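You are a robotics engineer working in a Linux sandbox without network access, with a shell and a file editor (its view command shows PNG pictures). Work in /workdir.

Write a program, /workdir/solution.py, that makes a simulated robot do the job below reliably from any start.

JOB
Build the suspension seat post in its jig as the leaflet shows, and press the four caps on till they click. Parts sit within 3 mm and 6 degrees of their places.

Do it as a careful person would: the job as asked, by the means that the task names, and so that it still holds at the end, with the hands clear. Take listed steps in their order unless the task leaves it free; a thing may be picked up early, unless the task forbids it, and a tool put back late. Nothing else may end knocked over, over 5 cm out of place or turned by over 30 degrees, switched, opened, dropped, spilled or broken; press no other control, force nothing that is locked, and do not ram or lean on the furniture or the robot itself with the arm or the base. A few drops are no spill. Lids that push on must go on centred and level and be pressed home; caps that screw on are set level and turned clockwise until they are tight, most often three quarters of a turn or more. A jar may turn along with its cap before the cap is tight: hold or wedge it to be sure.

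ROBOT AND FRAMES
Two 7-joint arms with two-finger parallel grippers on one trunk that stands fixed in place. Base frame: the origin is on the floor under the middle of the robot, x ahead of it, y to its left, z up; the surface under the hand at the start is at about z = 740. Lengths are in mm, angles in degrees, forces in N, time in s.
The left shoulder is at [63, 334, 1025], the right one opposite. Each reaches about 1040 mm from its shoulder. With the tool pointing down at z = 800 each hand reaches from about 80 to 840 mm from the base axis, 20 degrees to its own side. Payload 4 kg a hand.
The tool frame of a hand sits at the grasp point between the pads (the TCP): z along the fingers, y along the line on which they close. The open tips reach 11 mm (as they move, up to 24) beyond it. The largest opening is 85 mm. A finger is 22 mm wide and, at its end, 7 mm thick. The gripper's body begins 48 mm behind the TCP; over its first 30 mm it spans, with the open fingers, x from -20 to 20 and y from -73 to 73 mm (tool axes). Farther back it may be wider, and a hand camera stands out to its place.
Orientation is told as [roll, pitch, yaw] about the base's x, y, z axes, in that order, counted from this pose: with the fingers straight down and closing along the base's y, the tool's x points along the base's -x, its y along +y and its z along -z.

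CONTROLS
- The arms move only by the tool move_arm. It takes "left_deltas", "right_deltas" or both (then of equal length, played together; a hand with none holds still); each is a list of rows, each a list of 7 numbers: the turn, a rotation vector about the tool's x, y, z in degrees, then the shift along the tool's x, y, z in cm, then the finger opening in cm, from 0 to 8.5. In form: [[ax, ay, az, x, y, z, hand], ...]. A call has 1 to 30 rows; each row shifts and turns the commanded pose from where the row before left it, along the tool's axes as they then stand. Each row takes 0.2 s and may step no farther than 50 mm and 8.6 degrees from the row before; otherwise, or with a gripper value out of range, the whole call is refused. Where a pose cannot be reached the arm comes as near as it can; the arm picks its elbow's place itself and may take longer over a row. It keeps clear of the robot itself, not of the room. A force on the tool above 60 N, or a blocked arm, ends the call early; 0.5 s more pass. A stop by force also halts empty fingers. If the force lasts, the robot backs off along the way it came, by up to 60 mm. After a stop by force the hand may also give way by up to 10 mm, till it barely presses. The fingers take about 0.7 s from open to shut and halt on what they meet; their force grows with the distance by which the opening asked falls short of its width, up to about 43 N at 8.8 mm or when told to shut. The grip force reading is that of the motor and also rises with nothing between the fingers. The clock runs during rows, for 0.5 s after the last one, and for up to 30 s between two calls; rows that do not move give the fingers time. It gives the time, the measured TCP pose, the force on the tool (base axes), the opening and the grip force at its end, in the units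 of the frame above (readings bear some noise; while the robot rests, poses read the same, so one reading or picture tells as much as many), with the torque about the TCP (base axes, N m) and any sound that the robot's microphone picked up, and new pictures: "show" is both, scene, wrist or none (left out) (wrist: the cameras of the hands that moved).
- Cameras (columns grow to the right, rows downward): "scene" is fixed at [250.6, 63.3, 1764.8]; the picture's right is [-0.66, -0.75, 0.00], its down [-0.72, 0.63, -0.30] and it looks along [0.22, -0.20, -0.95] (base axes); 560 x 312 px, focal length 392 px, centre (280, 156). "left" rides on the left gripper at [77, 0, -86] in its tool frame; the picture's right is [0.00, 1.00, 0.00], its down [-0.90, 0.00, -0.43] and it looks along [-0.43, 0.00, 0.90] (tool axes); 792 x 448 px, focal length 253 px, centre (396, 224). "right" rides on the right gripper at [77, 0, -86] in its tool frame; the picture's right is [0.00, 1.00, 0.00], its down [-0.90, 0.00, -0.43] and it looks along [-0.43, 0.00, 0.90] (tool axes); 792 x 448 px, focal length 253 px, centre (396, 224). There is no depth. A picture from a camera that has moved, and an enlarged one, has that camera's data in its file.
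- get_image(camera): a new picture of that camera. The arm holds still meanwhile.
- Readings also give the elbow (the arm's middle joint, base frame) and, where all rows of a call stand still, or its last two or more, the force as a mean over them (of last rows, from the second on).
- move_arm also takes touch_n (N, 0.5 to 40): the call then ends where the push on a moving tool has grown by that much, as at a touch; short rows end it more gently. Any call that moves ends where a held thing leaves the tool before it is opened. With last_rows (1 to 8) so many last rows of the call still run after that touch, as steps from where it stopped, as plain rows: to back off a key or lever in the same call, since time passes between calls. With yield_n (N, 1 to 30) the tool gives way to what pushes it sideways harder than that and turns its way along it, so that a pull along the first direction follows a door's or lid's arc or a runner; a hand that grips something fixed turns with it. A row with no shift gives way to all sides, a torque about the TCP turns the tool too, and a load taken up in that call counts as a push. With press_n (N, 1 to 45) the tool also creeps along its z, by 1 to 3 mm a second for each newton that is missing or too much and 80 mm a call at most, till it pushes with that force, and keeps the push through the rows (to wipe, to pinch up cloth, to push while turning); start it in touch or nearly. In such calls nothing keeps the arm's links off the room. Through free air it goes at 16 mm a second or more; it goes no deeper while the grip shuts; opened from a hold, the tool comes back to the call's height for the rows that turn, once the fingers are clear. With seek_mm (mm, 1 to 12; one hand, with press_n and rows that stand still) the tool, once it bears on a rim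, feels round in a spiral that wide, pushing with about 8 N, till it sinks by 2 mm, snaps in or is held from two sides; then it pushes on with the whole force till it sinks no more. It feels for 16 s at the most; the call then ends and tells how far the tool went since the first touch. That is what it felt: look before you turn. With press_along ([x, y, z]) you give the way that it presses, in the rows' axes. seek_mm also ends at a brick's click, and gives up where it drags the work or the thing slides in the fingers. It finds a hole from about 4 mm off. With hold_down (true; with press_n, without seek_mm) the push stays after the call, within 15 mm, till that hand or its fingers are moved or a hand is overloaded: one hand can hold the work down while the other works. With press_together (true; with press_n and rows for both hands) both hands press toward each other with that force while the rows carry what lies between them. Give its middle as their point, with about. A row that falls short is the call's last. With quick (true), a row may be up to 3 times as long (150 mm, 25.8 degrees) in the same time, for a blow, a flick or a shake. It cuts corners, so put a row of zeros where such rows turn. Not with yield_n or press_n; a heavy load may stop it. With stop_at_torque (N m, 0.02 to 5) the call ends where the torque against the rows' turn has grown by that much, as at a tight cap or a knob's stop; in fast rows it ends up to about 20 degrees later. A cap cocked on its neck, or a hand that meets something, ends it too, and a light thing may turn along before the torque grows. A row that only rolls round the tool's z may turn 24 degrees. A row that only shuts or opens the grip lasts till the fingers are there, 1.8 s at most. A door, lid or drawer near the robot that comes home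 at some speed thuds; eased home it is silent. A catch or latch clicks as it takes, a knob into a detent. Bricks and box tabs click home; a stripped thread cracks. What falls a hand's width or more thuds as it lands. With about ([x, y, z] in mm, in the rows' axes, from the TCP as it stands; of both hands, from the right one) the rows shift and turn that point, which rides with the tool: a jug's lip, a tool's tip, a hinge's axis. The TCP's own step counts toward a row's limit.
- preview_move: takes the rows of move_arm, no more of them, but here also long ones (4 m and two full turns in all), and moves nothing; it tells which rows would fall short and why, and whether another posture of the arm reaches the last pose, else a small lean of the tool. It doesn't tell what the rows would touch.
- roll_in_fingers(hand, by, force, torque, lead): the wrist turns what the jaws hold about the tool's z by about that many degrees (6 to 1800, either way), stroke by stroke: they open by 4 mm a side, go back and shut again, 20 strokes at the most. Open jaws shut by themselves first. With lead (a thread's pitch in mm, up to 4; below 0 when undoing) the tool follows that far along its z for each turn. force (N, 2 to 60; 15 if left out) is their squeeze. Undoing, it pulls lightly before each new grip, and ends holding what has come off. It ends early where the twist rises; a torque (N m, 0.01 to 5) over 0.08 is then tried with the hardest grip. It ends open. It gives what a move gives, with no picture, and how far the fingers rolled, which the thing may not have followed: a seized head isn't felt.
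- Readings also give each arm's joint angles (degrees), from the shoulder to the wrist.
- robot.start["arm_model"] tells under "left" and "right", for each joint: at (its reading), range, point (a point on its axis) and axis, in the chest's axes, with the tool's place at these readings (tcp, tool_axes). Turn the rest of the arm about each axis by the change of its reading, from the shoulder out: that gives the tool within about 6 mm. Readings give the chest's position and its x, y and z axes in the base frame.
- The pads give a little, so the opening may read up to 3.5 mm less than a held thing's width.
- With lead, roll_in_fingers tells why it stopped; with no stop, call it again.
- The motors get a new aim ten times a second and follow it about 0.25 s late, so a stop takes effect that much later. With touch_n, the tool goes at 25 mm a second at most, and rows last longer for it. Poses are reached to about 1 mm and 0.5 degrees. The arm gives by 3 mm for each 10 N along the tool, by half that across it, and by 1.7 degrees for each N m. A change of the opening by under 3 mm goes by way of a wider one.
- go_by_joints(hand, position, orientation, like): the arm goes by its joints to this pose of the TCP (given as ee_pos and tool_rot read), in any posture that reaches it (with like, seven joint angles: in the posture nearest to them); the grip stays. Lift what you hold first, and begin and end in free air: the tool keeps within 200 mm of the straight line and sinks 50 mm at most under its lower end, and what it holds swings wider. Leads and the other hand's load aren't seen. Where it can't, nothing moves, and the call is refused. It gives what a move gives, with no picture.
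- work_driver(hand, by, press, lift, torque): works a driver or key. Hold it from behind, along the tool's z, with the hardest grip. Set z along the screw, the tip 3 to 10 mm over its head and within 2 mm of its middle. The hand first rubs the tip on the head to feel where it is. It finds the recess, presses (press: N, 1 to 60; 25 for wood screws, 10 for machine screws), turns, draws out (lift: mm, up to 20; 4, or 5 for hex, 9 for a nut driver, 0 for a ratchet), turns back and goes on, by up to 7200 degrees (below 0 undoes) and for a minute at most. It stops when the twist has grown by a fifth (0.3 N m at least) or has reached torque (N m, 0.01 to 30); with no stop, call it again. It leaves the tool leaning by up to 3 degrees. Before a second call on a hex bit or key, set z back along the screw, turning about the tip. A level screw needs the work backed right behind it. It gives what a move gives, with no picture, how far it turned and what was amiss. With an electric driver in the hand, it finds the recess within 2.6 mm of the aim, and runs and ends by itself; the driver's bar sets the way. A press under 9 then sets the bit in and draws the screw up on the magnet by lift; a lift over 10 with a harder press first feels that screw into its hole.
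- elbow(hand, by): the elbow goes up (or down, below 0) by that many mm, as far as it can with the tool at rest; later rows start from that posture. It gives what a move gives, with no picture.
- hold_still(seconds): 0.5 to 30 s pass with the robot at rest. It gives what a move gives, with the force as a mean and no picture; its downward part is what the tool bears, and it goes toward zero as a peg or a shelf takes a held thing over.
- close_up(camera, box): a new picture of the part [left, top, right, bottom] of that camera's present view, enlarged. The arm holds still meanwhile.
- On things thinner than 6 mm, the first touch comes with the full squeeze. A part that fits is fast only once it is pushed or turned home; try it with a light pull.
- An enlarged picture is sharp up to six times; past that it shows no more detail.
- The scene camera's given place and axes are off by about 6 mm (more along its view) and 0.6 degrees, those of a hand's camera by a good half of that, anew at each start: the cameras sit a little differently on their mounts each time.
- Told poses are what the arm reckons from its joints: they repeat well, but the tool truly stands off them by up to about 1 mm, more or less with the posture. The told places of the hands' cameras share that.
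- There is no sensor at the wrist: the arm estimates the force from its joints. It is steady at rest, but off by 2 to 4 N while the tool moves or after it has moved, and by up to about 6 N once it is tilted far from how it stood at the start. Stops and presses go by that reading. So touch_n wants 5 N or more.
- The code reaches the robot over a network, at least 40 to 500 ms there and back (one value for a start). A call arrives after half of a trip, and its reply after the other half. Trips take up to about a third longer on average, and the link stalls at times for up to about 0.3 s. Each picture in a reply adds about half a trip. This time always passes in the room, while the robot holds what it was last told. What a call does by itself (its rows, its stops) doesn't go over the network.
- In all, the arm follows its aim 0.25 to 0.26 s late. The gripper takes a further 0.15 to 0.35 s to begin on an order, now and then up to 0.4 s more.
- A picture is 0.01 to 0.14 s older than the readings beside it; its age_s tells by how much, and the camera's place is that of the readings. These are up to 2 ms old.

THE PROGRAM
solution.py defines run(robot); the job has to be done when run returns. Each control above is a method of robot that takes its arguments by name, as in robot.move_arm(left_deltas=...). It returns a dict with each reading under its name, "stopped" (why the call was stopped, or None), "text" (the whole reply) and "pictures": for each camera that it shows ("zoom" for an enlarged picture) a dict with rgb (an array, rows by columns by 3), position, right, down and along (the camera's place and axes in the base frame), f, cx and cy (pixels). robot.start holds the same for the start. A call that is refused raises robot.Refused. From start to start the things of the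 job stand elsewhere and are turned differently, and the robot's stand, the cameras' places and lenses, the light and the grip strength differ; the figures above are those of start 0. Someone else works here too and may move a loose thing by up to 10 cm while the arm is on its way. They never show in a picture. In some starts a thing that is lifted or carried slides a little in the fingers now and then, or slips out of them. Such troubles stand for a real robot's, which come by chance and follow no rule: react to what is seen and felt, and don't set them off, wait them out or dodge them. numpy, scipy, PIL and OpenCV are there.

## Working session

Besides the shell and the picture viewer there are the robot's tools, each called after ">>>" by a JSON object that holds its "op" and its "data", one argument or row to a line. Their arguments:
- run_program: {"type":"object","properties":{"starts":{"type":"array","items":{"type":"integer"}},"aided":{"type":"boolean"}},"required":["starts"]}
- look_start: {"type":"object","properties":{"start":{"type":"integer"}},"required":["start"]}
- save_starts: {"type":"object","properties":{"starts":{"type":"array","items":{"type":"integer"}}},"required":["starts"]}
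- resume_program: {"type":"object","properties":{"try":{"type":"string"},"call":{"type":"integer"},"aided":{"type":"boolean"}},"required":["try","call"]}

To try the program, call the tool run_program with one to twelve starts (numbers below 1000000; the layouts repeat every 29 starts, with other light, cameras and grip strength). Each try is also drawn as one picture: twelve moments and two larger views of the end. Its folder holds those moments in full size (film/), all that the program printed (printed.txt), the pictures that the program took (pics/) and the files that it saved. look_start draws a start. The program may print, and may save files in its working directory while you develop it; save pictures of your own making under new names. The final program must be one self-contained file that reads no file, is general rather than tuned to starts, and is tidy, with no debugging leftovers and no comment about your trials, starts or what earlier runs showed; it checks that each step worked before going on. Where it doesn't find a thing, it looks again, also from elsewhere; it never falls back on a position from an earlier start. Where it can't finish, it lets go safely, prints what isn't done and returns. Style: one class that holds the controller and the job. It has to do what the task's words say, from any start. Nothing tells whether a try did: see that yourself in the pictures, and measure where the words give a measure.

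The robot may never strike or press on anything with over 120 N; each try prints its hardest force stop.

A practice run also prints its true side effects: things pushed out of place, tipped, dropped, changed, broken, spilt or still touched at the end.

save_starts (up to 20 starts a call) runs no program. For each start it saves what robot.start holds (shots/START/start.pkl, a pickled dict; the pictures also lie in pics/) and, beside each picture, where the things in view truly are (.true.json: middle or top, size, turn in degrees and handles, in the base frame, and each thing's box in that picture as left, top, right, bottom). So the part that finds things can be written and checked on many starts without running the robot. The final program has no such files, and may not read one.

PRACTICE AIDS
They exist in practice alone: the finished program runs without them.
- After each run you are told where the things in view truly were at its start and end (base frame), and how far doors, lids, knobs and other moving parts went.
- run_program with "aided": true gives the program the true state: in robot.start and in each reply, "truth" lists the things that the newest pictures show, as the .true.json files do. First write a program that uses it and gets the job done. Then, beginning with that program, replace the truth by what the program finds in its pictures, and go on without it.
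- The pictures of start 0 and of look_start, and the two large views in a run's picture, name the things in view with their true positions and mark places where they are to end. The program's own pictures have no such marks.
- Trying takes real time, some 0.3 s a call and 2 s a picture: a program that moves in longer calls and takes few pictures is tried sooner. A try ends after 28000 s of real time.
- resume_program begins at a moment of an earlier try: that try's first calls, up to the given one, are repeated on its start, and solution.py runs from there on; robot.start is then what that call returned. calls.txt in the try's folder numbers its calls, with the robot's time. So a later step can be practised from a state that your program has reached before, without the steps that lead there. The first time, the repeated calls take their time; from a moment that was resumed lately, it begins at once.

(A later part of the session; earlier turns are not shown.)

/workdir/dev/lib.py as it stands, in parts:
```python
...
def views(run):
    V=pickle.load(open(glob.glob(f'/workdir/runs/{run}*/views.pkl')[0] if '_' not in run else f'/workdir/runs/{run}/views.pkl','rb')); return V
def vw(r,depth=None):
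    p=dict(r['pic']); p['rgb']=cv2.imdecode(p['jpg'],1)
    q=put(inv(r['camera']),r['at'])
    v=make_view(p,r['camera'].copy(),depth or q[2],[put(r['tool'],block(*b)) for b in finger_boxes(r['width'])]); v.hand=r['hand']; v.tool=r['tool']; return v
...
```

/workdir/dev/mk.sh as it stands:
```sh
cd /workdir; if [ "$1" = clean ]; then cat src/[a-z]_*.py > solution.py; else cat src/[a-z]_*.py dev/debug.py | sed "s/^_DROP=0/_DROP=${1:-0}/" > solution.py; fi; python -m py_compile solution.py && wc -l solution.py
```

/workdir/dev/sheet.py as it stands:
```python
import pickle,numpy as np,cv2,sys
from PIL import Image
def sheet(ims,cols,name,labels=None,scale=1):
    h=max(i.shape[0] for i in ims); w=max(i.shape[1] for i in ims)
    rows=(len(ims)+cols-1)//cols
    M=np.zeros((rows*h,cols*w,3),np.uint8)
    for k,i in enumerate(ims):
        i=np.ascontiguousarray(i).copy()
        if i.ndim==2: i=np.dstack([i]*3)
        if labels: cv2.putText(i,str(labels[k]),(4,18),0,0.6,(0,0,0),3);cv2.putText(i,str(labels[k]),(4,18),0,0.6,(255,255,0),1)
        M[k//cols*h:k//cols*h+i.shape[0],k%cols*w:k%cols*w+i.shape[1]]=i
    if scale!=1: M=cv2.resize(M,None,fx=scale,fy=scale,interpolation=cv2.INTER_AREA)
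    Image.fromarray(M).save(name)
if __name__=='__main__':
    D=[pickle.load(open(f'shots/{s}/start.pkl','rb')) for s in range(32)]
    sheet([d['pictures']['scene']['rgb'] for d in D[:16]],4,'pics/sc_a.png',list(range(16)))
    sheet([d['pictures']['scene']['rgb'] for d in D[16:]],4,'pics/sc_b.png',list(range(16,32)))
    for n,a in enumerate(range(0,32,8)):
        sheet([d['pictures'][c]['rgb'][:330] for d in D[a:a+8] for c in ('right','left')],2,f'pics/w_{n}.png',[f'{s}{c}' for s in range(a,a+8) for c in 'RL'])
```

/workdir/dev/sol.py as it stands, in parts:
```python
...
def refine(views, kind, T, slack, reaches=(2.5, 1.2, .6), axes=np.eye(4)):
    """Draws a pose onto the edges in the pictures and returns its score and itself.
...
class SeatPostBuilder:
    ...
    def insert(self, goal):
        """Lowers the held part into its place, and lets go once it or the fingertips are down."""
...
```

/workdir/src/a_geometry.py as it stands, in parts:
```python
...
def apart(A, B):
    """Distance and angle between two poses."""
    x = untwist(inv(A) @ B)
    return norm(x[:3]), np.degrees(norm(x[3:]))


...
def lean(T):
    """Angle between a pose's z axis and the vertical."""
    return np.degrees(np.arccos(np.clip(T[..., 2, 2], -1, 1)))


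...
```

```bash
cd /workdir && awk 'length>100{print FILENAME": "FNR}' src/*.py; cat src/[a-z]_*.py > /tmp/cand.py; python -m pyflakes /tmp/cand.py 2>&1 | head; python - <<'E'
import re,collections
s=open('/tmp/cand.py').read()
import ast
t=ast.parse(s)
names=[]
for n in t.body:
    if isinstance(n,(ast.FunctionDef,ast.ClassDef)):
        names.append(n.name)
        if isinstance(n,ast.ClassDef):
            names+= [m.name for m in n.body if isinstance(m,ast.FunctionDef)]
    elif isinstance(n,ast.Assign):
        for x in ast.walk(n.targets[0]):
            if isinstance(x,ast.Name): names.append(x.id)
    elif isinstance(n,(ast.Import,ast.ImportFrom)):
        names+=[(a.asname or a.name) for a in n.names]
for n in names:
    if len(re.findall(r'\b'+n+r'\b',s))<2: print('unused',n)
print([n.name for n in t.body if isinstance(n,ast.ClassDef)])
E
ls dev runs; cat dev/t4.py; cat dev/lib.py
```

```text
python3.13: No module named pyflakes
unused __init__
['SeatPostBuilder']
dev:
base.py
debug.py
e1.py
e2.py
e3.py
e4.py
e5.py
e6.py
ed.py
g1.py
h1.py
h1e.py
i1.py
lg.sh
lib.py
mk.sh
mosaic.py
ortho.py
par.sh
q1.py
q2.py
q3.py
q4.py
q5.py
q6.py
q7.py
q8.py
s1.py
sheet.py
sol.py
t1.py
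t2.py
t3.py
t4.py
t5.py
tr.sh
v1.py
v2.py

runs:
002_start1
004_start1
005_start1
006_start4
007_start4
008_start4
009_start1
010_start20
010_start9
011_start29
011_start33
011_start37
011_start40
011_start41
011_start43
011_start45
011_start51
011_start52
011_start53
011_start54
011_start57
012_start1
012_start29
012_start37
012_start56
013_start1
013_start12
013_start23
013_start25
013_start27
013_start4
013_start8
013_start9
014_start11
014_start12
014_start14
014_start16
014_start20
014_start21
014_start22
014_start23
014_start25
014_start4
015_start2
015_start3
015_start5
015_start6
016_start0
016_start10
016_start13
016_start15
016_start17
016_start7
017_start105
017_start106
017_start109
017_start110
017_start111
017_start113
017_start115
017_start120
017_start125
017_start127
018_start10303
018_start1073
018_start11844
018_start13383
018_start14922
018_start16463
018_start18005
018_start2611
018_start4149
018_start5687
018_start7226
018_start8765
019_start4149
020_start119843
020_start148178
020_start176515
020_start204854
020_start233188
020_start261497
020_start289835
020_start318170
020_start346515
020_start34835
020_start63172
020_start91508
021_start377038
021_start426618
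021_start476153
021_start525726
021_start575298
021_start624854
021_start674417
021_start723956
021_start773533
021_start823102
021_start872650
021_start922207
from lib import *
import json
def pv(run,n,J,width=0,depth=230):
    F=sorted(f for f in glob.glob(f'/workdir/runs/{run}/pics/*.png') if '/000_' not in f); f=F[n-1]
    p=json.load(open(f[:-3]+'json')); p['rgb']=cv2.imread(f)[...,::-1].copy(); cam=told_camera(p)
    M=np.eye(4); M[:3,:3]=np.array([[0,1,0],[-.9,0,-.43],[-.43,0,.9]]).T; M[:3,3]=CAMERA
    tool=cam@inv(M); v=make_view(p,cam,depth,[put(tool,block(*b)) for b in finger_boxes(width)])
    s,T=locate_jig(v,J); v.camera=J@inv(T)@v.camera; return v
def builder(J,built,hand='left'):
    B=SeatPostBuilder.__new__(SeatPostBuilder); B.jig=dict(left=J,right=J); B.hand=hand; B.built=set(built); B.clutter=[]; B.loose=[]; B.leaflet=None; B.failed=[]; B.last_joint=lambda h:0; return B
if __name__=='__main__':
    J=pose((380.4,-22.2,766)); B=builder(J,range(4)); ims=[]
    for pair in ((44,45),(46,47),(48,49)):
        vs=[pv('021_start377038',n,J) for n in pair]; res=[]
        for spot in ((385,-80),(400,-80),(385,-50),(415,-110),(355,-20)):
            t=time.time(); s,T=find_stray(vs,'link',np.array([*spot,781.]),B.ground(),B.fitted()); res.append((s,T))
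            print(pair,spot,'%.2f'%s,T is not None and (middle('link',T),angles(T),lean(T)),'%.1f s'%(time.time()-t))
        s,T=max(res,key=lambda r:r[0]); ims.append(np.hstack([draw(v,'link',T) for v in vs]))
    cv2.imwrite('/tmp/s.png',cv2.resize(np.vstack(ims)[...,::-1],None,fx=.8,fy=.8,interpolation=cv2.INTER_AREA))
    p=Record(kind='link',pose=T,score=1); pl=B.plan(p,4)
    print(pl and (pl.hand,pl.grip.width,pl.cost,pl.rest,pl.opening,pl.hold[:3,3],angles(pl.tool@DOWNWARD),angles(pl.release@DOWNWARD),lean(pl.release@pl.hold),np.vstack(solids('link',pl.release@pl.hold))[:,2].min()))
import pickle,glob,sys,time,numpy as np
np.set_printoptions(precision=2,suppress=True,linewidth=200)
src=''.join(open(f).read() for f in sorted(glob.glob('/workdir/src/[a-z]_*.py')))
if open("/workdir/dev/sol.py").read()!=src: open("/workdir/dev/sol.py","w").write(src)
from sol import *
from sheet import sheet
ALL=[9,20,29,33,37,40,41,43,45,51,52,53,54,57]
KIND={'pivot pin':'pin','pin cap':'cap','rubber damper':'damper','red link':'link','seat post':'post','saddle cradle':'cradle'}
def load(s):
    D=pickle.load(open(f'/workdir/data/{s}.pkl','rb')); D['cal']=pickle.load(open(f'/workdir/data/cal{s}.pkl','rb')); return D
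def view(D,k,depth=None):
    p=D['pics'][k]; cam=p['tool']@D['cal'][p['hand']][0]
    v=make_view(p,cam,depth or cam[2,3]-760,[put(p['tool'],block(*b)) for b in finger_boxes(p['width'])]); v.hand=p['hand']; v.tool=p['tool']; return v
def draw(v,kind,T,im=None,col=(255,0,255)):
    im=v.rgb.copy() if im is None else im
    for u in project(v,seen_edges(kind,T,v)[:,:3])[0]:
        if abs(u).max()<5000: cv2.circle(im,tuple(map(int,np.round(u*8))),5,col,-1,cv2.LINE_AA,3)
    return im
def truth_list(D):
    out=[]
    for t in D['things']:
        if t['name'] in KIND:
            k=KIND[t['name']]; c=np.array(t['centre'],float)
            if k=='post': c=put(pose(c,t['yaw']+90),[0,-115.5,0])
            if k=='cradle': c=put(pose(c,t['yaw']+90),[0,-6.5,0])
            if not any(o[0]==k and norm(o[1]-c)<6 for o in out): out.append((k,c,t['tilt']))
    return out
def fit_leaflet(v,J):
    best=max((slide(v,'leaflet',J@pose((310,70,-25),y),110) for y in range(-24,25,3)),key=lambda r:r[0])
    return refine([v],'leaflet',best[1],(15,15,.3,.1,.1,4),(12,6,3,2))
def views(run):
    V=pickle.load(open(glob.glob(f'/workdir/runs/{run}*/views.pkl')[0] if '_' not in run else f'/workdir/runs/{run}/views.pkl','rb')); return V
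def vw(r,depth=None):
    p=dict(r['pic']); p['rgb']=cv2.imdecode(p['jpg'],1)
    q=put(inv(r['camera']),r['at'])
    v=make_view(p,r['camera'].copy(),depth or q[2],[put(r['tool'],block(*b)) for b in finger_boxes(r['width'])]); v.hand=r['hand']; v.tool=r['tool']; return v
def show(run,ns,out='/tmp/s.png',cols=2,crop=None,over=True):
    V=views(run); ims=[]
    for n in ns:
        v=vw(V[n]); im=v.rgb.copy()
        if over:
            for k,T in V[n]['fits']: im=draw(v,k,T,im)
        if crop:
            c=project(v,V[n]['at'])[0].astype(int); c=np.clip(c,[crop,crop],v.size-crop); im=im[c[1]-crop:c[1]+crop,c[0]-crop:c[0]+crop].copy()
        cv2.putText(im,str(n),(5,20),0,.7,(255,255,0),2); ims.append(im)
    while len(ims)%cols: ims.append(0*ims[0])
    h=max(i.shape[0] for i in ims); w=max(i.shape[1] for i in ims)
    ims=[np.pad(i,((0,h-i.shape[0]),(0,w-i.shape[1]),(0,0))) for i in ims]
    cv2.imwrite(out,np.vstack([np.hstack(ims[i:i+cols]) for i in range(0,len(ims),cols)])[...,::-1])
```

```bash
cd /workdir && cat src/e_job.py
```

```text
# ---------------------------------------------------------------- the job

class SeatPostBuilder:
    """Controls the arms and builds the post. A step that goes wrong raises RuntimeError."""

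    def __init__(self, robot):
        self.robot = robot
        self.now = robot.start
        self.opening = dict.fromkeys(SIDE, 85.)
        self.lens = {hand: robot.start['pictures'][hand] for hand in SIDE}
        self.mount = {hand: inv(self.tool(hand)) @ told_camera(self.lens[hand]) for hand in SIDE}
        self.jig = {}          # the jig's pose as each arm reckons it
        self.hand = None       # the arm at work; the other one is parked
        self.held = None       # the part in its fingers
        self.leaflet = None
        self.clutter = []
        self.loose = []        # parts seen lying about, the clearest first
        self.refuted = []      # sightings that a close look did not bear out
        self.hints = []        # places near which a part went astray
        self.astray = set()    # the kinds of such parts
        self.failed = []       # tool poses of grips that came to nothing
        self.built = set()     # the steps that are done
        self.clicked = False   # whether the latest push brought a click, and no pop after it

    # ------------------------------------------------------------ moving

    def tool(self, hand=None):
        hand = hand or self.hand
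        return tool_pose(self.now[hand + '_ee_pos'], *self.now[hand + '_tool_rot'][::-1])

    def width(self):
        return self.now[self.hand + '_gripper_width']

    def last_joint(self, hand):
        return self.now[hand + '_joint angles'][6]

    def yaw(self, turn=0):
        """The tool's yaw, after a turn toward the middle of the last joint's range."""
        turn = np.copysign(turn, -SIDE[self.hand] * self.last_joint(self.hand))
        return angles(self.tool() @ DOWNWARD)[0] + turn

    def send(self, steps, **options):
        """One move of the arm at work, given as small twists in the tool's frame."""
        opening = self.opening[self.hand] / 10
        rows = [[*map(float, np.r_[np.degrees(x[3:]), x[:3] / 10, opening])] for x in steps]
        self.now = self.robot.move_arm(**{self.hand + '_deltas': rows}, **options)
        heard = ''.join(line for line in self.now['text'].splitlines() if line.startswith('heard'))
        self.clicked = (self.clicked or 'snap' in heard or 'click' in heard) and 'pop' not in heard
        if self.held and self.width() < max(1, self.held.grip.width - 6):
            part, self.held = self.held, None
            self.note_loss(part.kind, self.tool() @ part.hold)
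            raise RuntimeError(f'the {part.kind} slipped out of the fingers')
        if self.now['stopped'] and not options:
            self.hints.append(self.tool()[:3, 3])
            raise RuntimeError(f'the arm was stopped: {self.now["stopped"]}')

    def follow(self, poses, step=None, **options):
        """Moves the tool through poses; with options it may stop short of the last."""
        while poses:
            path = [self.tool()] + subdivide(self.tool(), poses, step or (33 if self.held else 45))
            self.send([untwist(inv(a) @ b) for a, b in zip(path[:30], path[1:])], **options)
            poses = [] if self.now['stopped'] else path[31:]

    def reach(self, poses):
        """Follows poses through free air and makes sure that the tool is at the last one."""
        self.follow(poses)
        shift, turn = apart(self.tool(), poses[-1])
        if shift > 12 or turn > 6:
            raise RuntimeError('the arm does not reach its aim')
        if shift > .7 or turn > .5:
            self.follow(poses[-1:])

    def travel(self, T, exact=True):
        """Goes over all that stands in the way to a pose, or if not exact, to as low as is safe."""
        cloud = [HAND_SKIN, finger_cloud(20, round(max(20, self.opening[self.hand], self.width())))]
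        if self.held:
            cloud += solids(self.held.kind, self.held.hold)
        start = to_polar(self.hand, self.tool(), self.last_joint(self.hand))
        end = to_polar(self.hand, T, joints(self.hand, T)[0][6])
        heights = widen(height_map(self.obstacles()), 14) + 17
        poses = route(self.hand, start, end, heights, np.vstack(cloud))
        if exact:
            self.reach(poses + [T])
        else:
            self.follow(poses)

    def lower(self, T, step, force):
        """Goes down to a pose until it touches; tells how far above it the tool stopped."""
        self.follow([T], step, touch_n=force)
        return self.tool()[2, 3] - T[2, 3]

    def press(self, force, **options):
        down = [*map(float, -self.tool()[2, :3])]
        self.send(np.zeros((5, 6)), press_n=force, press_along=down, **options)

    def set_fingers(self, opening):
        self.opening[self.hand] = opening
        self.send(np.zeros((1, 6)))

    def let_go(self):
        width, self.held = self.width(), None
        self.set_fingers(min(85, width + RELEASE_BY + 1))

    def use(self, hand):
        """Makes an arm the one at work, after parking the other."""
        if self.hand not in (hand, None):
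            self.travel(PARKING[self.hand])
        self.hand = hand

    def nearest_hand(self, at):
        return min(SIDE, key=lambda hand: norm(at - SHOULDER[hand]) - 100 * (hand == self.hand))

    def unfold(self):
        """Brings both arms from any posture to their parking places, elbows up."""
        waiting = ['right', 'left']
        for hand in waiting * 2:
            T = PARKING[hand]
            try:
                if hand in waiting:
                    self.now = self.robot.go_by_joints(
                        hand=hand, position=T[:3, 3].tolist(), like=joints(hand, T)[0].tolist(),
                        orientation=angles(T @ DOWNWARD)[::-1].tolist())
                    waiting.remove(hand)
            except self.robot.Refused:
                continue
        for self.hand in waiting:
            self.travel(PARKING[self.hand])

    # ------------------------------------------------------------ what is where

    def frame(self):
        return self.jig.get(self.hand, next(iter(self.jig.values())))

    def on_plate(self, at, margin=0):
        x, y, _ = put(inv(self.frame()), at)
        return abs(x) < 60 + margin and -68 - margin < y < 90 + margin

    def fitted(self):
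        return [(STEPS[step][0], self.frame() @ STEPS[step][1]) for step in self.built]

    def assembly(self):
        return [body for part in self.fitted() for body in solids(*part)]

    def fixed(self):
        return [put(self.frame(), body) for body in SLABS + FIXTURES + FENCES] + self.assembly()

    def obstacles(self, but=None):
        bodies = self.fixed() + self.clutter if self.jig else []
        for kind in NEEDED:
            bodies += [body for rank, part in enumerate(self.parts(kind))
                       if part is not but and (part.score > .6 or rank < self.missing(kind))
                       for body in solids(kind, part.pose)]
        return bodies + (solids('leaflet', self.leaflet) if self.leaflet is not None else [])

    def ground(self):
        return widen(height_map(self.fixed()), -2)

    def parts(self, kind):
        return [part for part in self.loose if part.kind == kind]

    def forget(self, part):
        self.loose = [other for other in self.loose if other is not part]

    def note_loss(self, kind, T):
        self.hints.append(middle(kind, T))
        self.astray.add(kind)

    def missing(self, kind):
        return NEEDED[kind] - sum(STEPS[step][0] == kind for step in self.built)

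    # ------------------------------------------------------------ looking

    def picture(self, at, span):
        """A view from the working hand, enlarged to so many mm round a point."""
        lens, tool = self.lens[self.hand], self.tool()
        camera, size = tool @ self.mount[self.hand], np.array(np.shape(lens['rgb'])[1::-1])
        q = put(inv(camera), at)
        box = np.round(size * np.clip(lens['f'] * span / q[2] / size[0], 1 / 6, 1))
        corner = np.array([lens['cx'], lens['cy']]) + lens['f'] * q[:2] / q[2] - box / 2
        corner = np.clip(np.round(corner), 0, size - box)
        reply = self.robot.close_up(camera=self.hand, box=[*map(int, np.r_[corner, corner + box])])
        fingers = [put(tool, block(*part)) for part in finger_boxes(self.width())]
        view = make_view(reply['pictures']['zoom'], camera, q[2], fingers)
        view.tool, view.hand = tool, self.hand
        return view

    def look_from(self, at, yaw, height, slant, span):
        """Brings the camera to a height over a point, set back by a slant, and takes a picture."""
        self.travel(viewpoint(self.hand, at, yaw, height, slant), exact=False)
        return self.picture(at, span)

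    def seen_jig(self, view, bodies=()):
        """The jig's pose as a close view shows it, past the assembly and other solids."""
        view = without(view, cover(view, [*self.assembly(), *bodies], 4))
        return refine([view], 'jig', self.frame(), (.5, .5, .2, .02, .02, .25), (1.5, .8))[1]

    def two_views(self, at, yaw, height, slant, span):
        """Views of a point from two sides, each set right by what it shows of the jig."""
        for _ in range(2):
            view = self.look_from(at, yaw, height, slant, span)
            view.camera = self.frame() @ inv(self.seen_jig(view)) @ view.camera
            yield view
            yaw = self.yaw(85)

    def find_board(self):
        """The jig's rough pose: from the first pictures, or else from others, taken higher up."""
        views = [make_view(picture, told_camera(picture), 400)
                 for picture in self.robot.start['pictures'].values()]
        for hand in ('left', 'right', None):
            score, jig = find_board(views)
            if score > .7:
                return jig
            if hand:
                self.use(hand)
                yaw = -90 * SIDE[hand]
                views.append(self.look_from((450, -200 * SIDE[hand], TABLE_Z), yaw, 460, 9, 2000))
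        raise RuntimeError('the work board is not to be seen')

    def sweep(self, hand):
        """Pictures of this arm's half of the table, from its far end to the jig."""
        self.use(hand)
        jig, side = self.frame(), -SIDE[hand]
        return [self.look_from(put(jig, [80, 22 + side * y, -14]), angles(jig)[0] + side * 90,
                               400, 13, 570) for y in (400, 240, 80)]

    def calibrate(self, far_view):
        """Finds the hand camera's true place, and the jig's, from five views of the jig."""
        hand, side = self.hand, -SIDE[self.hand]
        score, T = locate_jig(far_view, self.frame())
        sightings = [(far_view, T)] if score > .45 else []
        jig = pose((*T[:2, 3], JIG_Z), angles(T)[0]) if sightings else self.frame()
        swing = to_polar(hand, jig, 0)[1]
        for yaw, height, slant in (100, 200, 22), (180, 260, 7), (180, 170, 37), (260, 200, 22):
            view = self.look_from(jig[:3, 3], swing + side * yaw, height, slant, height * 1.25)
            score, T = locate_jig(view, jig)
            sightings += [(view, T)] if score > .45 else []
        if len(sightings) < 3:
            raise RuntimeError('the jig is not to be seen clearly')
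        self.mount[hand], self.jig[hand] = calibrate(sightings, self.mount[hand], jig)

    def get_ready(self):
        """Finds the jig, the leaflet's stand and the parts."""
        self.unfold()
        self.jig = dict(rough=self.find_board())
        views, wide = [], []
        for hand in ('left', 'right'):
            views += self.sweep(hand)
            wide.append(self.picture(self.frame()[:3, 3], 5000))
            self.calibrate(views[-1])
            self.jig.pop('rough', None)
        for view in views + wide:
            view.camera = view.tool @ self.mount[view.hand]
        score, leaflet = find_leaflet(wide, self.frame())
        self.leaflet = leaflet if score > .4 else None
        self.take_stock(views)

    def take_stock(self, views, thorough=False):
        """Searches pictures for parts, the large ones first; if thorough, for known ones too."""
        ground = self.ground()
        for view in views:
            register(view, self.jig[view.hand])
            self.clutter += clutter(view)
        for kinds, view in product(SEARCH_ORDER, views):
            sure = [part for part in self.loose
                    if part.score > SHAPES[part.kind].likely + .25 * (part.kind in ROUND)]
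            known = self.assembly()
            known += [body for part in sure for body in solids(part.kind, part.pose)]
            if self.leaflet is not None:
                known += solids('leaflet', refine([view], 'leaflet', self.leaflet,
                                                  (3, 3, .3, .1, .1, .5), (6, 3, 2))[1])
            counted = [] if thorough else [part.kind for part in sure]
            kinds = [kind for kind in kinds if counted.count(kind) < self.missing(kind)]
            found = search(view, kinds, self.jig[view.hand], ground, known) if kinds else []
            self.loose = merge(self.loose, [part for part in found if part.score > .6 or all(
                norm(middle(part.kind, part.pose) - at) > 12 for at in self.refuted)])

    def search_near(self, at, thorough=False):
        """Looks anew at the surroundings of a point, from two sides."""
        at = np.r_[at[:2], BOARD_Z]
        self.use(self.nearest_hand(at))
        swing = to_polar(self.hand, pose(at), 0)[1]
        self.take_stock([self.look_from(at, swing - SIDE[self.hand] * yaw, 290, 16, 480)
                         for yaw in (120, 210)], thorough)

    def search_fallen(self, at):
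        """Looks round a point for a missing part that hangs on the jig, or has tumbled."""
        at, views = np.r_[at[:2], JIG_Z + 15], []
        shifts = sorted(product(range(-60, 61, 30), range(-60, 61, 30), [0]), key=norm)
        for kind, spot in product(self.astray, at + shifts):
            missing = sum(part.score > .6 for part in self.parts(kind)) < self.missing(kind)
            if missing and (kind in ('cradle', 'link') or self.on_plate(spot, 15)):
                views = views or list(self.two_views(at, self.yaw(), 240, 22, 370))
                score, T = find_stray(views, kind, spot, self.ground(), self.fitted())
                if score > .45:
                    self.loose = merge(self.loose, [Record(kind=kind, pose=T, score=score)])

    def search_spots(self, near):
        """Points all over the open table, the nearest first."""
        spots = put(self.frame(), list(product((0, 190, 380), range(-480, 600, 200), [-14])))
        spots = spots[height_at(widen(height_map(self.obstacles()), 30), spots) < BOARD_Z + 90]
        return sorted(spots, key=lambda spot: norm(spot - near))

    def inspect(self, part, plan):
        """Measures a loose part from close by, from two sides unless it stands plainly.

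        Tells whether it is there; if not, it is forgotten.
        """
        kind, ground, at = part.kind, self.ground(), middle(part.kind, part.pose)
        self.use(plan.hand if plan else self.nearest_hand(at))
        swing = to_polar(self.hand, pose(at), 0)[1]
        yaw = angles(plan.tool @ DOWNWARD)[0] if plan else swing - 140 * SIDE[self.hand]
        span, radius = 4 * SHAPES[kind].span + 70, SHAPES[kind].span / 2 + 12
        height, least = {'pin': 205, 'post': 215}.get(kind, 190), max(.46, SHAPES[kind].likely)
        tumbled = kind == 'cradle' or kind == 'link' and 20 < lean(part.pose) < 160
        if self.on_plate(at) or tumbled and kind in self.astray:
            views = list(self.two_views(at, yaw, height, 24, span + 40))
            score, T = find_stray(views, kind, at, ground, self.fitted())
        else:
            views = [self.look_from(at, yaw, height, 32 if kind == 'post' else 22, span)]
            score, T = best_fit(views, kind, at, radius, ground)
            around = height_at(ground, (middle(kind, T) if score else at) + SURROUNDINGS)
            if score < least + .1 or lean(T) > 2 or kind in ROUND and np.ptp(around) > 3:
                views.append(self.look_from(at, self.yaw(70), height, 22, span))
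                score, T = max((best_fit(order, kind, at, radius, ground)
                                for order in (views, views[::-1])), key=lambda fit: fit[0])
        if score > least and any(stands_out(view, kind, T) for view in views):
            part.pose, part.score = tidied(kind, T), max(score, .7)
            self.loose = merge(self.loose, [])
            return True
        self.forget(part)
        self.refuted.append(at)
        if part.score > .5:
            self.note_loss(kind, part.pose)
        return False

    def in_the_way(self, step):
        """The loose parts on the plate, and those that a step's part would lie on or shut in."""
        kind, place = STEPS[step]
        taken = widen(height_map(solids(kind, self.frame() @ place)), 14)
        return [part for part in self.loose if part.score > .5 and part.kind != 'post' and (
            self.on_plate(middle(part.kind, part.pose))
            or np.any(height_at(taken, np.vstack(solids(part.kind, part.pose))) > TABLE_Z))]

    def choose(self, step):
        """The next part to move for a step, as measured by the arm that takes it, and a plan."""
        kind, blocked, spots = STEPS[step][0], [], None
        for _ in range(40):
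            parts = [part for part in self.in_the_way(step) + self.parts(kind)
                     if all(part is not other for other in blocked)]
            if self.hints:
                at = self.hints.pop()
                self.hints = [other for other in self.hints if norm((other - at)[:2]) > 35]
                self.search_near(at, thorough=True)
                self.search_fallen(at)
            elif parts:
                part = parts[0]
                if not self.inspect(part, self.plan(part, step)):
                    continue
                plan = self.plan(part, step)
                if plan and plan.hand != self.hand:
                    plan = self.inspect(part, plan) and self.plan(part, step, [self.hand])
                if plan:
                    return part, plan
                blocked.append(part)
            elif len(self.parts(kind)) >= self.missing(kind):
                raise RuntimeError(f'the fingers have no room at the {kind}')
            else:
                spots = self.search_spots(self.tool()[:3, 3]) if spots is None else spots
                if not spots:
                    break
                self.search_near(spots.pop(0))
                if not spots:
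                    self.note_loss(kind, self.frame())
        raise LookupError(f'no loose {kind} is to be found')

    # ------------------------------------------------------------ handling

    def plan(self, part, step, hands=SIDE):
        """The best grip for bringing a part to its place, or else to where it is easier to take."""
        kind, place = part.kind, STEPS[step][1]
        room = make_room(self.obstacles(but=part) + TRUNK)
        part.pose = tidied(kind, part.pose)
        spots = free_spots(self.frame(), room.fingers[0], middle(kind, part.pose),
                           32 if kind in ROUND else 50)
        ways = [None] if kind == STEPS[step][0] else []
        best = None
        for tilt, hand in product([*ways, *RESTING_TILTS[kind]], hands):
            extra = (0 if tilt is None else 70 + tilt) + 15 * (hand != self.hand)
            if best and best.cost < extra + 20:
                continue
            goals = (self.jig[hand] @ place @ spins(kind) if tilt is None
                     else rests(hand, kind, tilt, spots, room))
            for grip in GRIPS[kind][:1 if tilt is None else None]:
                plan = plan_pick(hand, part, grip, goals, room, self.last_joint(hand),
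                                 self.failed, tilt is not None)
                if plan and (not best or plan.cost + extra < best.cost):
                    best, plan.cost = plan, plan.cost + extra
        return best

    def take(self, part, plan):
        """Closes the fingers on a loose part."""
        grip = plan.grip
        self.opening[self.hand] = grip.width + plan.opening
        self.travel(raised(plan.tool, 42))
        if self.lower(plan.tool, 5, 8) > 2.5:
            self.note_loss(part.kind, part.pose)
            raise RuntimeError(f'the fingers met something above the {part.kind}')
        if self.now['stopped']:
            self.follow([raised(self.tool(), .8)])
        self.set_fingers(0)
        if not -4 < self.width() - grip.width < 2.5:
            self.set_fingers(grip.width + plan.opening)
            self.inspect(part, plan)
            raise RuntimeError(f'the fingers did not close on the {part.kind}')
        miss = (inv(self.tool()) @ plan.tool @ plan.hold - plan.hold)[:3, 3]
        self.forget(part)
        self.held = Record(kind=part.kind, hold=pose(miss * [1, 0, 1]) @ plan.hold,
                           grip=grip, origin=part.pose, taken=plan.tool)

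    def line_up(self, goal):
        """Carries the held part to just above a pose and measures how it sits in the fingers."""
        held = self.held
        outline = np.vstack(solids(held.kind, goal))
        clear = np.max(height_at(widen(height_map(self.obstacles()), 6), outline) - outline[:, 2])
        self.travel(raised(goal @ inv(held.hold), clear + 14))
        span = 2 * SHAPES[held.kind].span + 115
        view = self.picture(middle(held.kind, self.tool() @ held.hold), span)
        held.hold = locate_held(view, held.kind, held.hold, held.grip)
        return view, clear + 6

    def set_down(self, tool):
        """Lowers the held part toward a tool pose till it stands, and lets go."""
        kind, hold = self.held.kind, self.held.hold
        self.lower(raised(tool, -4), 2, 6)
        if self.now['stopped']:
            self.follow([raised(self.tool(), .5)])
        self.let_go()
        self.loose.insert(0, Record(kind=kind, pose=tool @ hold, score=1))
        self.follow([raised(self.tool(), 45)], 15)

    def put_aside(self, goal):
        """Leaves the held part at a pose on the board."""
        self.line_up(goal)
        tool = goal @ inv(self.held.hold)
        self.reach([raised(tool, 12)])
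        self.set_down(tool)

    def put_back(self):
        """Returns the held part to where it was taken from."""
        held = self.held
        shift = middle(held.kind, held.origin) - middle(held.kind, held.taken @ held.hold)
        tool = pose(shift) @ held.taken
        self.travel(raised(tool, 20))
        self.set_down(tool)

    def insert(self, goal):
        """Lowers the held part into its place, and lets go once it or the fingertips are down."""
        kind, width = self.held.kind, self.held.grip.width
        for attempt in range(3):
            view, clear = self.line_up(goal)
            jig = self.seen_jig(view, solids(kind, view.tool @ self.held.hold))
            tool = jig @ inv(self.frame()) @ goal @ inv(self.held.hold)
            tips = put(tool, finger_cloud(width, width))
            tool = raised(tool, max(0, goal[2, 3] - 1 - tips[:, 2].min()))
            self.reach([raised(tool, clear)])
            self.clicked = False
            gap = self.lower(raised(tool, -5), 3, 7) - 5
            if kind == 'cap' or gap > 1.5:
                self.press(25 if kind == 'cap' and gap < 6 else 10 if kind == 'link' else 16)
            if attempt == 2 and self.tool()[2, 3] - tool[2, 3] > 3.5 and not self.clicked:
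                self.press(12, seek_mm=4)
            gap = self.tool()[2, 3] - tool[2, 3]
            if gap < 3.5 or self.clicked:
                self.let_go()
                return
            self.follow([raised(self.tool(), max(4, clear + 8 - gap))], 6)
        self.note_loss(kind, goal)
        raise RuntimeError(f'the {kind} does not go into its place')

    def press_cap(self, goal):
        """Pushes on a cap with the shut fingertips; tells whether it is home."""
        tool = tool_pose(put(goal, UP * (SHAPES['cap'].height + finger_reach(0))), self.yaw())
        self.opening[self.hand] = 0
        self.travel(raised(tool, 18))
        self.clicked = False
        self.lower(raised(tool, -3), 2, 6)
        self.press(25)
        gap = self.tool()[2, 3] - tool[2, 3]
        self.follow([raised(self.tool(), 40)])
        return self.clicked or abs(gap) < 2

    def is_seated(self, step, felt):
        """Looks whether a part lies in its place; one view may do if it was felt to go home."""
        kind, place = STEPS[step]
        goal, views = self.frame() @ place, []
        at = middle(kind, goal)
        for view in self.two_views(at, self.yaw(), 180, 25, 4 * SHAPES[kind].span + 70):
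            views.append(view)
            slack = (1, 1, .5, 1, 1, 1) if len(views) == 1 else (2, 2, 3, 5, 5, 2)
            score, T = refine(views, kind, goal, slack)
            if (felt or len(views) == 2) and score > .4 and lean(T) < 5:
                if norm((middle(kind, T) - at) * [1, 1, 1.4]) < 3:
                    return True
        return False

    def confirm(self, step, felt=False):
        """Counts a step as done or not by where its part lies; a cap has to be home, too."""
        kind, place = STEPS[step]
        done = self.is_seated(step, felt)
        if kind == 'cap':
            done = felt and self.clicked or done and self.press_cap(self.frame() @ place)
        self.built = self.built | {step} if done else self.built - {step}
        if not done:
            self.note_loss(kind, self.frame() @ place)
        return done

    def advance(self, step):
        """Takes a part, and either fits it or leaves it where it serves the next try better."""
        part, plan = self.choose(step)
        self.failed.append(plan.tool)
        self.take(part, plan)
        if plan.rest:
            self.put_aside(plan.release @ plan.hold)
        else:
            self.insert(plan.release @ plan.hold)
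            if not self.confirm(step, felt=True):
                raise RuntimeError(f'the {part.kind} is not in its place')
        self.failed.pop()

    def recover(self, step):
        """Frees the hand; after a mishap at the jig, checks that step and the bare pins."""
        if self.held:
            self.put_back()
        if any(self.on_plate(at, 45) for at in self.hints):
            free = [pin for pin in self.built if pin < 4 and 4 + pin % 2 not in self.built]
            if all([self.confirm(other) for other in [step] + free]):
                self.hints = []

    def press_all_caps(self):
        """Presses every cap once more, and looks at any that does not feel home."""
        for step, (kind, place) in enumerate(STEPS):
            if kind == 'cap' and not self.press_cap(self.frame() @ place):
                self.confirm(step)

    def build(self):
        """Works through the leaflet; a fruitless search of the table counts as five tries."""
        self.get_ready()
        tries = [0] * len(STEPS)
        while len(self.built) < len(STEPS):
            step = min(set(range(len(STEPS))) - self.built)
            tries[step] += 1
            if tries[step] > 12:
                raise RuntimeError(f'the {STEPS[step][0]} could not be fitted')
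            try:
                built = set(self.built)
                self.recover(step)
                if built == self.built:
                    self.advance(step)
                if len(self.built) == len(STEPS):
                    self.press_all_caps()
            except (RuntimeError, LookupError, ValueError, self.robot.Refused) as trouble:
                print(f'Step {step + 1}: {trouble}.')
                tries[step] += 4 * isinstance(trouble, LookupError)

    def run(self):
        try:
            self.build()
            print('The seat post is built and its four caps are on.')
        except Exception as trouble:
            left = ', '.join(kind for step, (kind, _) in enumerate(STEPS) if step not in self.built)
            print(f'Not finished: {trouble}. Still to be fitted: {left}.')
        try:
            if self.held:
                self.put_back()
            self.use(None)
        except (RuntimeError, self.robot.Refused) as trouble:
            print(f'The arm is not parked: {trouble}.')


def run(robot):
    SeatPostBuilder(robot).run()
```

```bash
cd /workdir/dev && cat /tmp/src_021/[a-z]_*.py > /tmp/old021.py && cat > t6.py <<'E'
from lib import *
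import sys; sys.path.insert(0,'/tmp'); import old021 as O, sol as N
n=0
for run in ['020_start34835','020_start63172','020_start91508','016_start17','017_start115','018_start1073']:
    try: V=views(run)
    except Exception as e: print(run,e); continue
    for i,r in enumerate(V):
        for k,T in r['fits']:
            if k=='link':
                v=vw(r); so,To=O.refine([v],'link',T,(2,2,1,1,1,3)); sn,Tn=N.refine([v],'link',T,(2,2,1,1,1,3))
                print(run,i,'lean %.0f old %.2f new %.2f'%(lean(T),so,sn),np.round(apart(To,Tn),2))
                break
E
timeout 500 python t6.py | tail -70
```

```text
020_start34835 29 lean 0 old 0.76 new 0.76 [0.01 0.02]
020_start34835 30 lean 0 old 0.85 new 0.85 [0.   0.01]
020_start34835 32 lean 0 old 0.83 new 0.83 [0. 0.]
020_start34835 33 lean 0 old 0.86 new 0.86 [0.   0.01]
020_start34835 47 lean 0 old 0.76 new 0.76 [0.01 0.01]
020_start34835 48 lean 0 old 0.90 new 0.90 [0. 0.]
020_start34835 49 lean 0 old 0.81 new 0.81 [0.01 0.02]
020_start34835 51 lean 0 old 0.90 new 0.90 [0. 0.]
020_start34835 52 lean 0 old 0.82 new 0.82 [0.01 0.04]
020_start63172 29 lean 0 old 0.90 new 0.90 [0. 0.]
020_start63172 30 lean 0 old 0.80 new 0.80 [0.01 0.03]
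020_start63172 32 lean 0 old 0.87 new 0.87 [0. 0.]
020_start63172 33 lean 1 old 0.79 new 0.79 [0.   0.01]
020_start63172 45 lean 0 old 0.87 new 0.87 [0. 0.]
020_start63172 46 lean 0 old 0.75 new 0.75 [0.01 0.03]
020_start63172 48 lean 0 old 0.85 new 0.85 [0. 0.]
020_start63172 49 lean 0 old 0.82 new 0.81 [0.01 0.03]
020_start91508 30 lean 0 old 0.75 new 0.75 [0. 0.]
020_start91508 31 lean 0 old 0.78 new 0.79 [0.   0.01]
020_start91508 33 lean 0 old 0.76 new 0.76 [0. 0.]
020_start91508 34 lean 0 old 0.77 new 0.78 [0.01 0.02]
020_start91508 45 lean 0 old 0.86 new 0.86 [0. 0.]
020_start91508 46 lean 0 old 0.75 new 0.75 [0.01 0.07]
020_start91508 48 lean 0 old 0.86 new 0.86 [0. 0.]
020_start91508 49 lean 0 old 0.76 new 0.76 [0. 0.]
016_start17 46 lean 0 old 0.88 new 0.88 [0. 0.]
016_start17 47 lean 0 old 0.80 new 0.80 [0.   0.01]
016_start17 49 lean 0 old 0.87 new 0.87 [0. 0.]
016_start17 50 lean 0 old 0.81 new 0.81 [0.01 0.01]
016_start17 85 lean 0 old 0.87 new 0.87 [0. 0.]
016_start17 92 lean 0 old 0.87 new 0.87 [0. 0.]
016_start17 93 lean 0 old 0.77 new 0.76 [0.   0.02]
016_start17 94 lean 1 old 0.78 new 0.77 [0.   0.03]
016_start17 95 lean 1 old 0.79 new 0.79 [0.01 0.02]
016_start17 102 lean 0 old 0.84 new 0.84 [0. 0.]
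016_start17 103 lean 0 old 0.72 new 0.72 [0.01 0.02]
016_start17 104 lean 0 old 0.74 new 0.74 [0.   0.01]
016_start17 105 lean 0 old 0.71 new 0.71 [0.01 0.03]
016_start17 112 lean 0 old 0.88 new 0.88 [0.   0.01]
016_start17 113 lean 0 old 0.78 new 0.79 [0.   0.01]
017_start115 29 lean 0 old 0.75 new 0.75 [0.01 0.01]
017_start115 32 lean 0 old 0.81 new 0.81 [0.01 0.01]
017_start115 33 lean 0 old 0.88 new 0.88 [0. 0.]
017_start115 34 lean 0 old 0.81 new 0.81 [0.   0.01]
017_start115 36 lean 0 old 0.75 new 0.75 [0. 0.]
017_start115 37 lean 0 old 0.88 new 0.88 [0.01 0.01]
017_start115 38 lean 0 old 0.80 new 0.80 [0.01 0.03]
017_start115 53 lean 0 old 0.77 new 0.77 [0. 0.]
017_start115 54 lean 0 old 0.89 new 0.89 [0. 0.]
017_start115 55 lean 0 old 0.79 new 0.79 [0. 0.]
017_start115 57 lean 0 old 0.76 new 0.76 [0. 0.]
017_start115 58 lean 0 old 0.76 new 0.76 [0. 0.]
017_start115 59 lean 0 old 0.80 new 0.80 [0. 0.]
017_start115 60 lean 0 old 0.79 new 0.79 [0. 0.]
017_start115 61 lean 0 old 0.77 new 0.77 [0. 0.]
017_start115 62 lean 0 old 0.76 new 0.76 [0. 0.]
017_start115 63 lean 0 old 0.77 new 0.77 [0. 0.]
017_start115 64 lean 0 old 0.79 new 0.78 [0. 0.]
017_start115 65 lean 0 old 0.77 new 0.77 [0.01 0.01]
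017_start115 66 lean 0 old 0.77 new 0.77 [0. 0.]
017_start115 67 lean 0 old 0.77 new 0.77 [0. 0.]
017_start115 68 lean 0 old 0.77 new 0.77 [0. 0.]
018_start1073 28 lean 0 old 0.85 new 0.85 [0. 0.]
018_start1073 29 lean 0 old 0.79 new 0.80 [0.01 0.03]
018_start1073 31 lean 0 old 0.87 new 0.87 [0. 0.]
018_start1073 32 lean 0 old 0.77 new 0.77 [0.   0.01]
018_start1073 44 lean 0 old 0.86 new 0.86 [0. 0.]
018_start1073 45 lean 0 old 0.77 new 0.76 [0.01 0.02]
018_start1073 47 lean 0 old 0.87 new 0.87 [0. 0.]
018_start1073 48 lean 0 old 0.82 new 0.83 [0.01 0.03]
```

```bash
cd /workdir && sh dev/mk.sh clean && md5sum solution.py && cp solution.py /tmp/solution_022.py && rm -rf /tmp/src_022 && cp -r src /tmp/src_022 && python -c "
for s in [401117,412345,437781,455003,489991,503219,549877,601423,655559,701881,761003]: print(s,s%29,end='; ')"
```

```text
1669 solution.py
a114a6fa4be77bf864f7b36a522eda10  solution.py
401117 18; 412345 23; 437781 26; 455003 22; 489991 7; 503219 11; 549877 8; 601423 21; 655559 14; 701881 23; 761003 14; 
```

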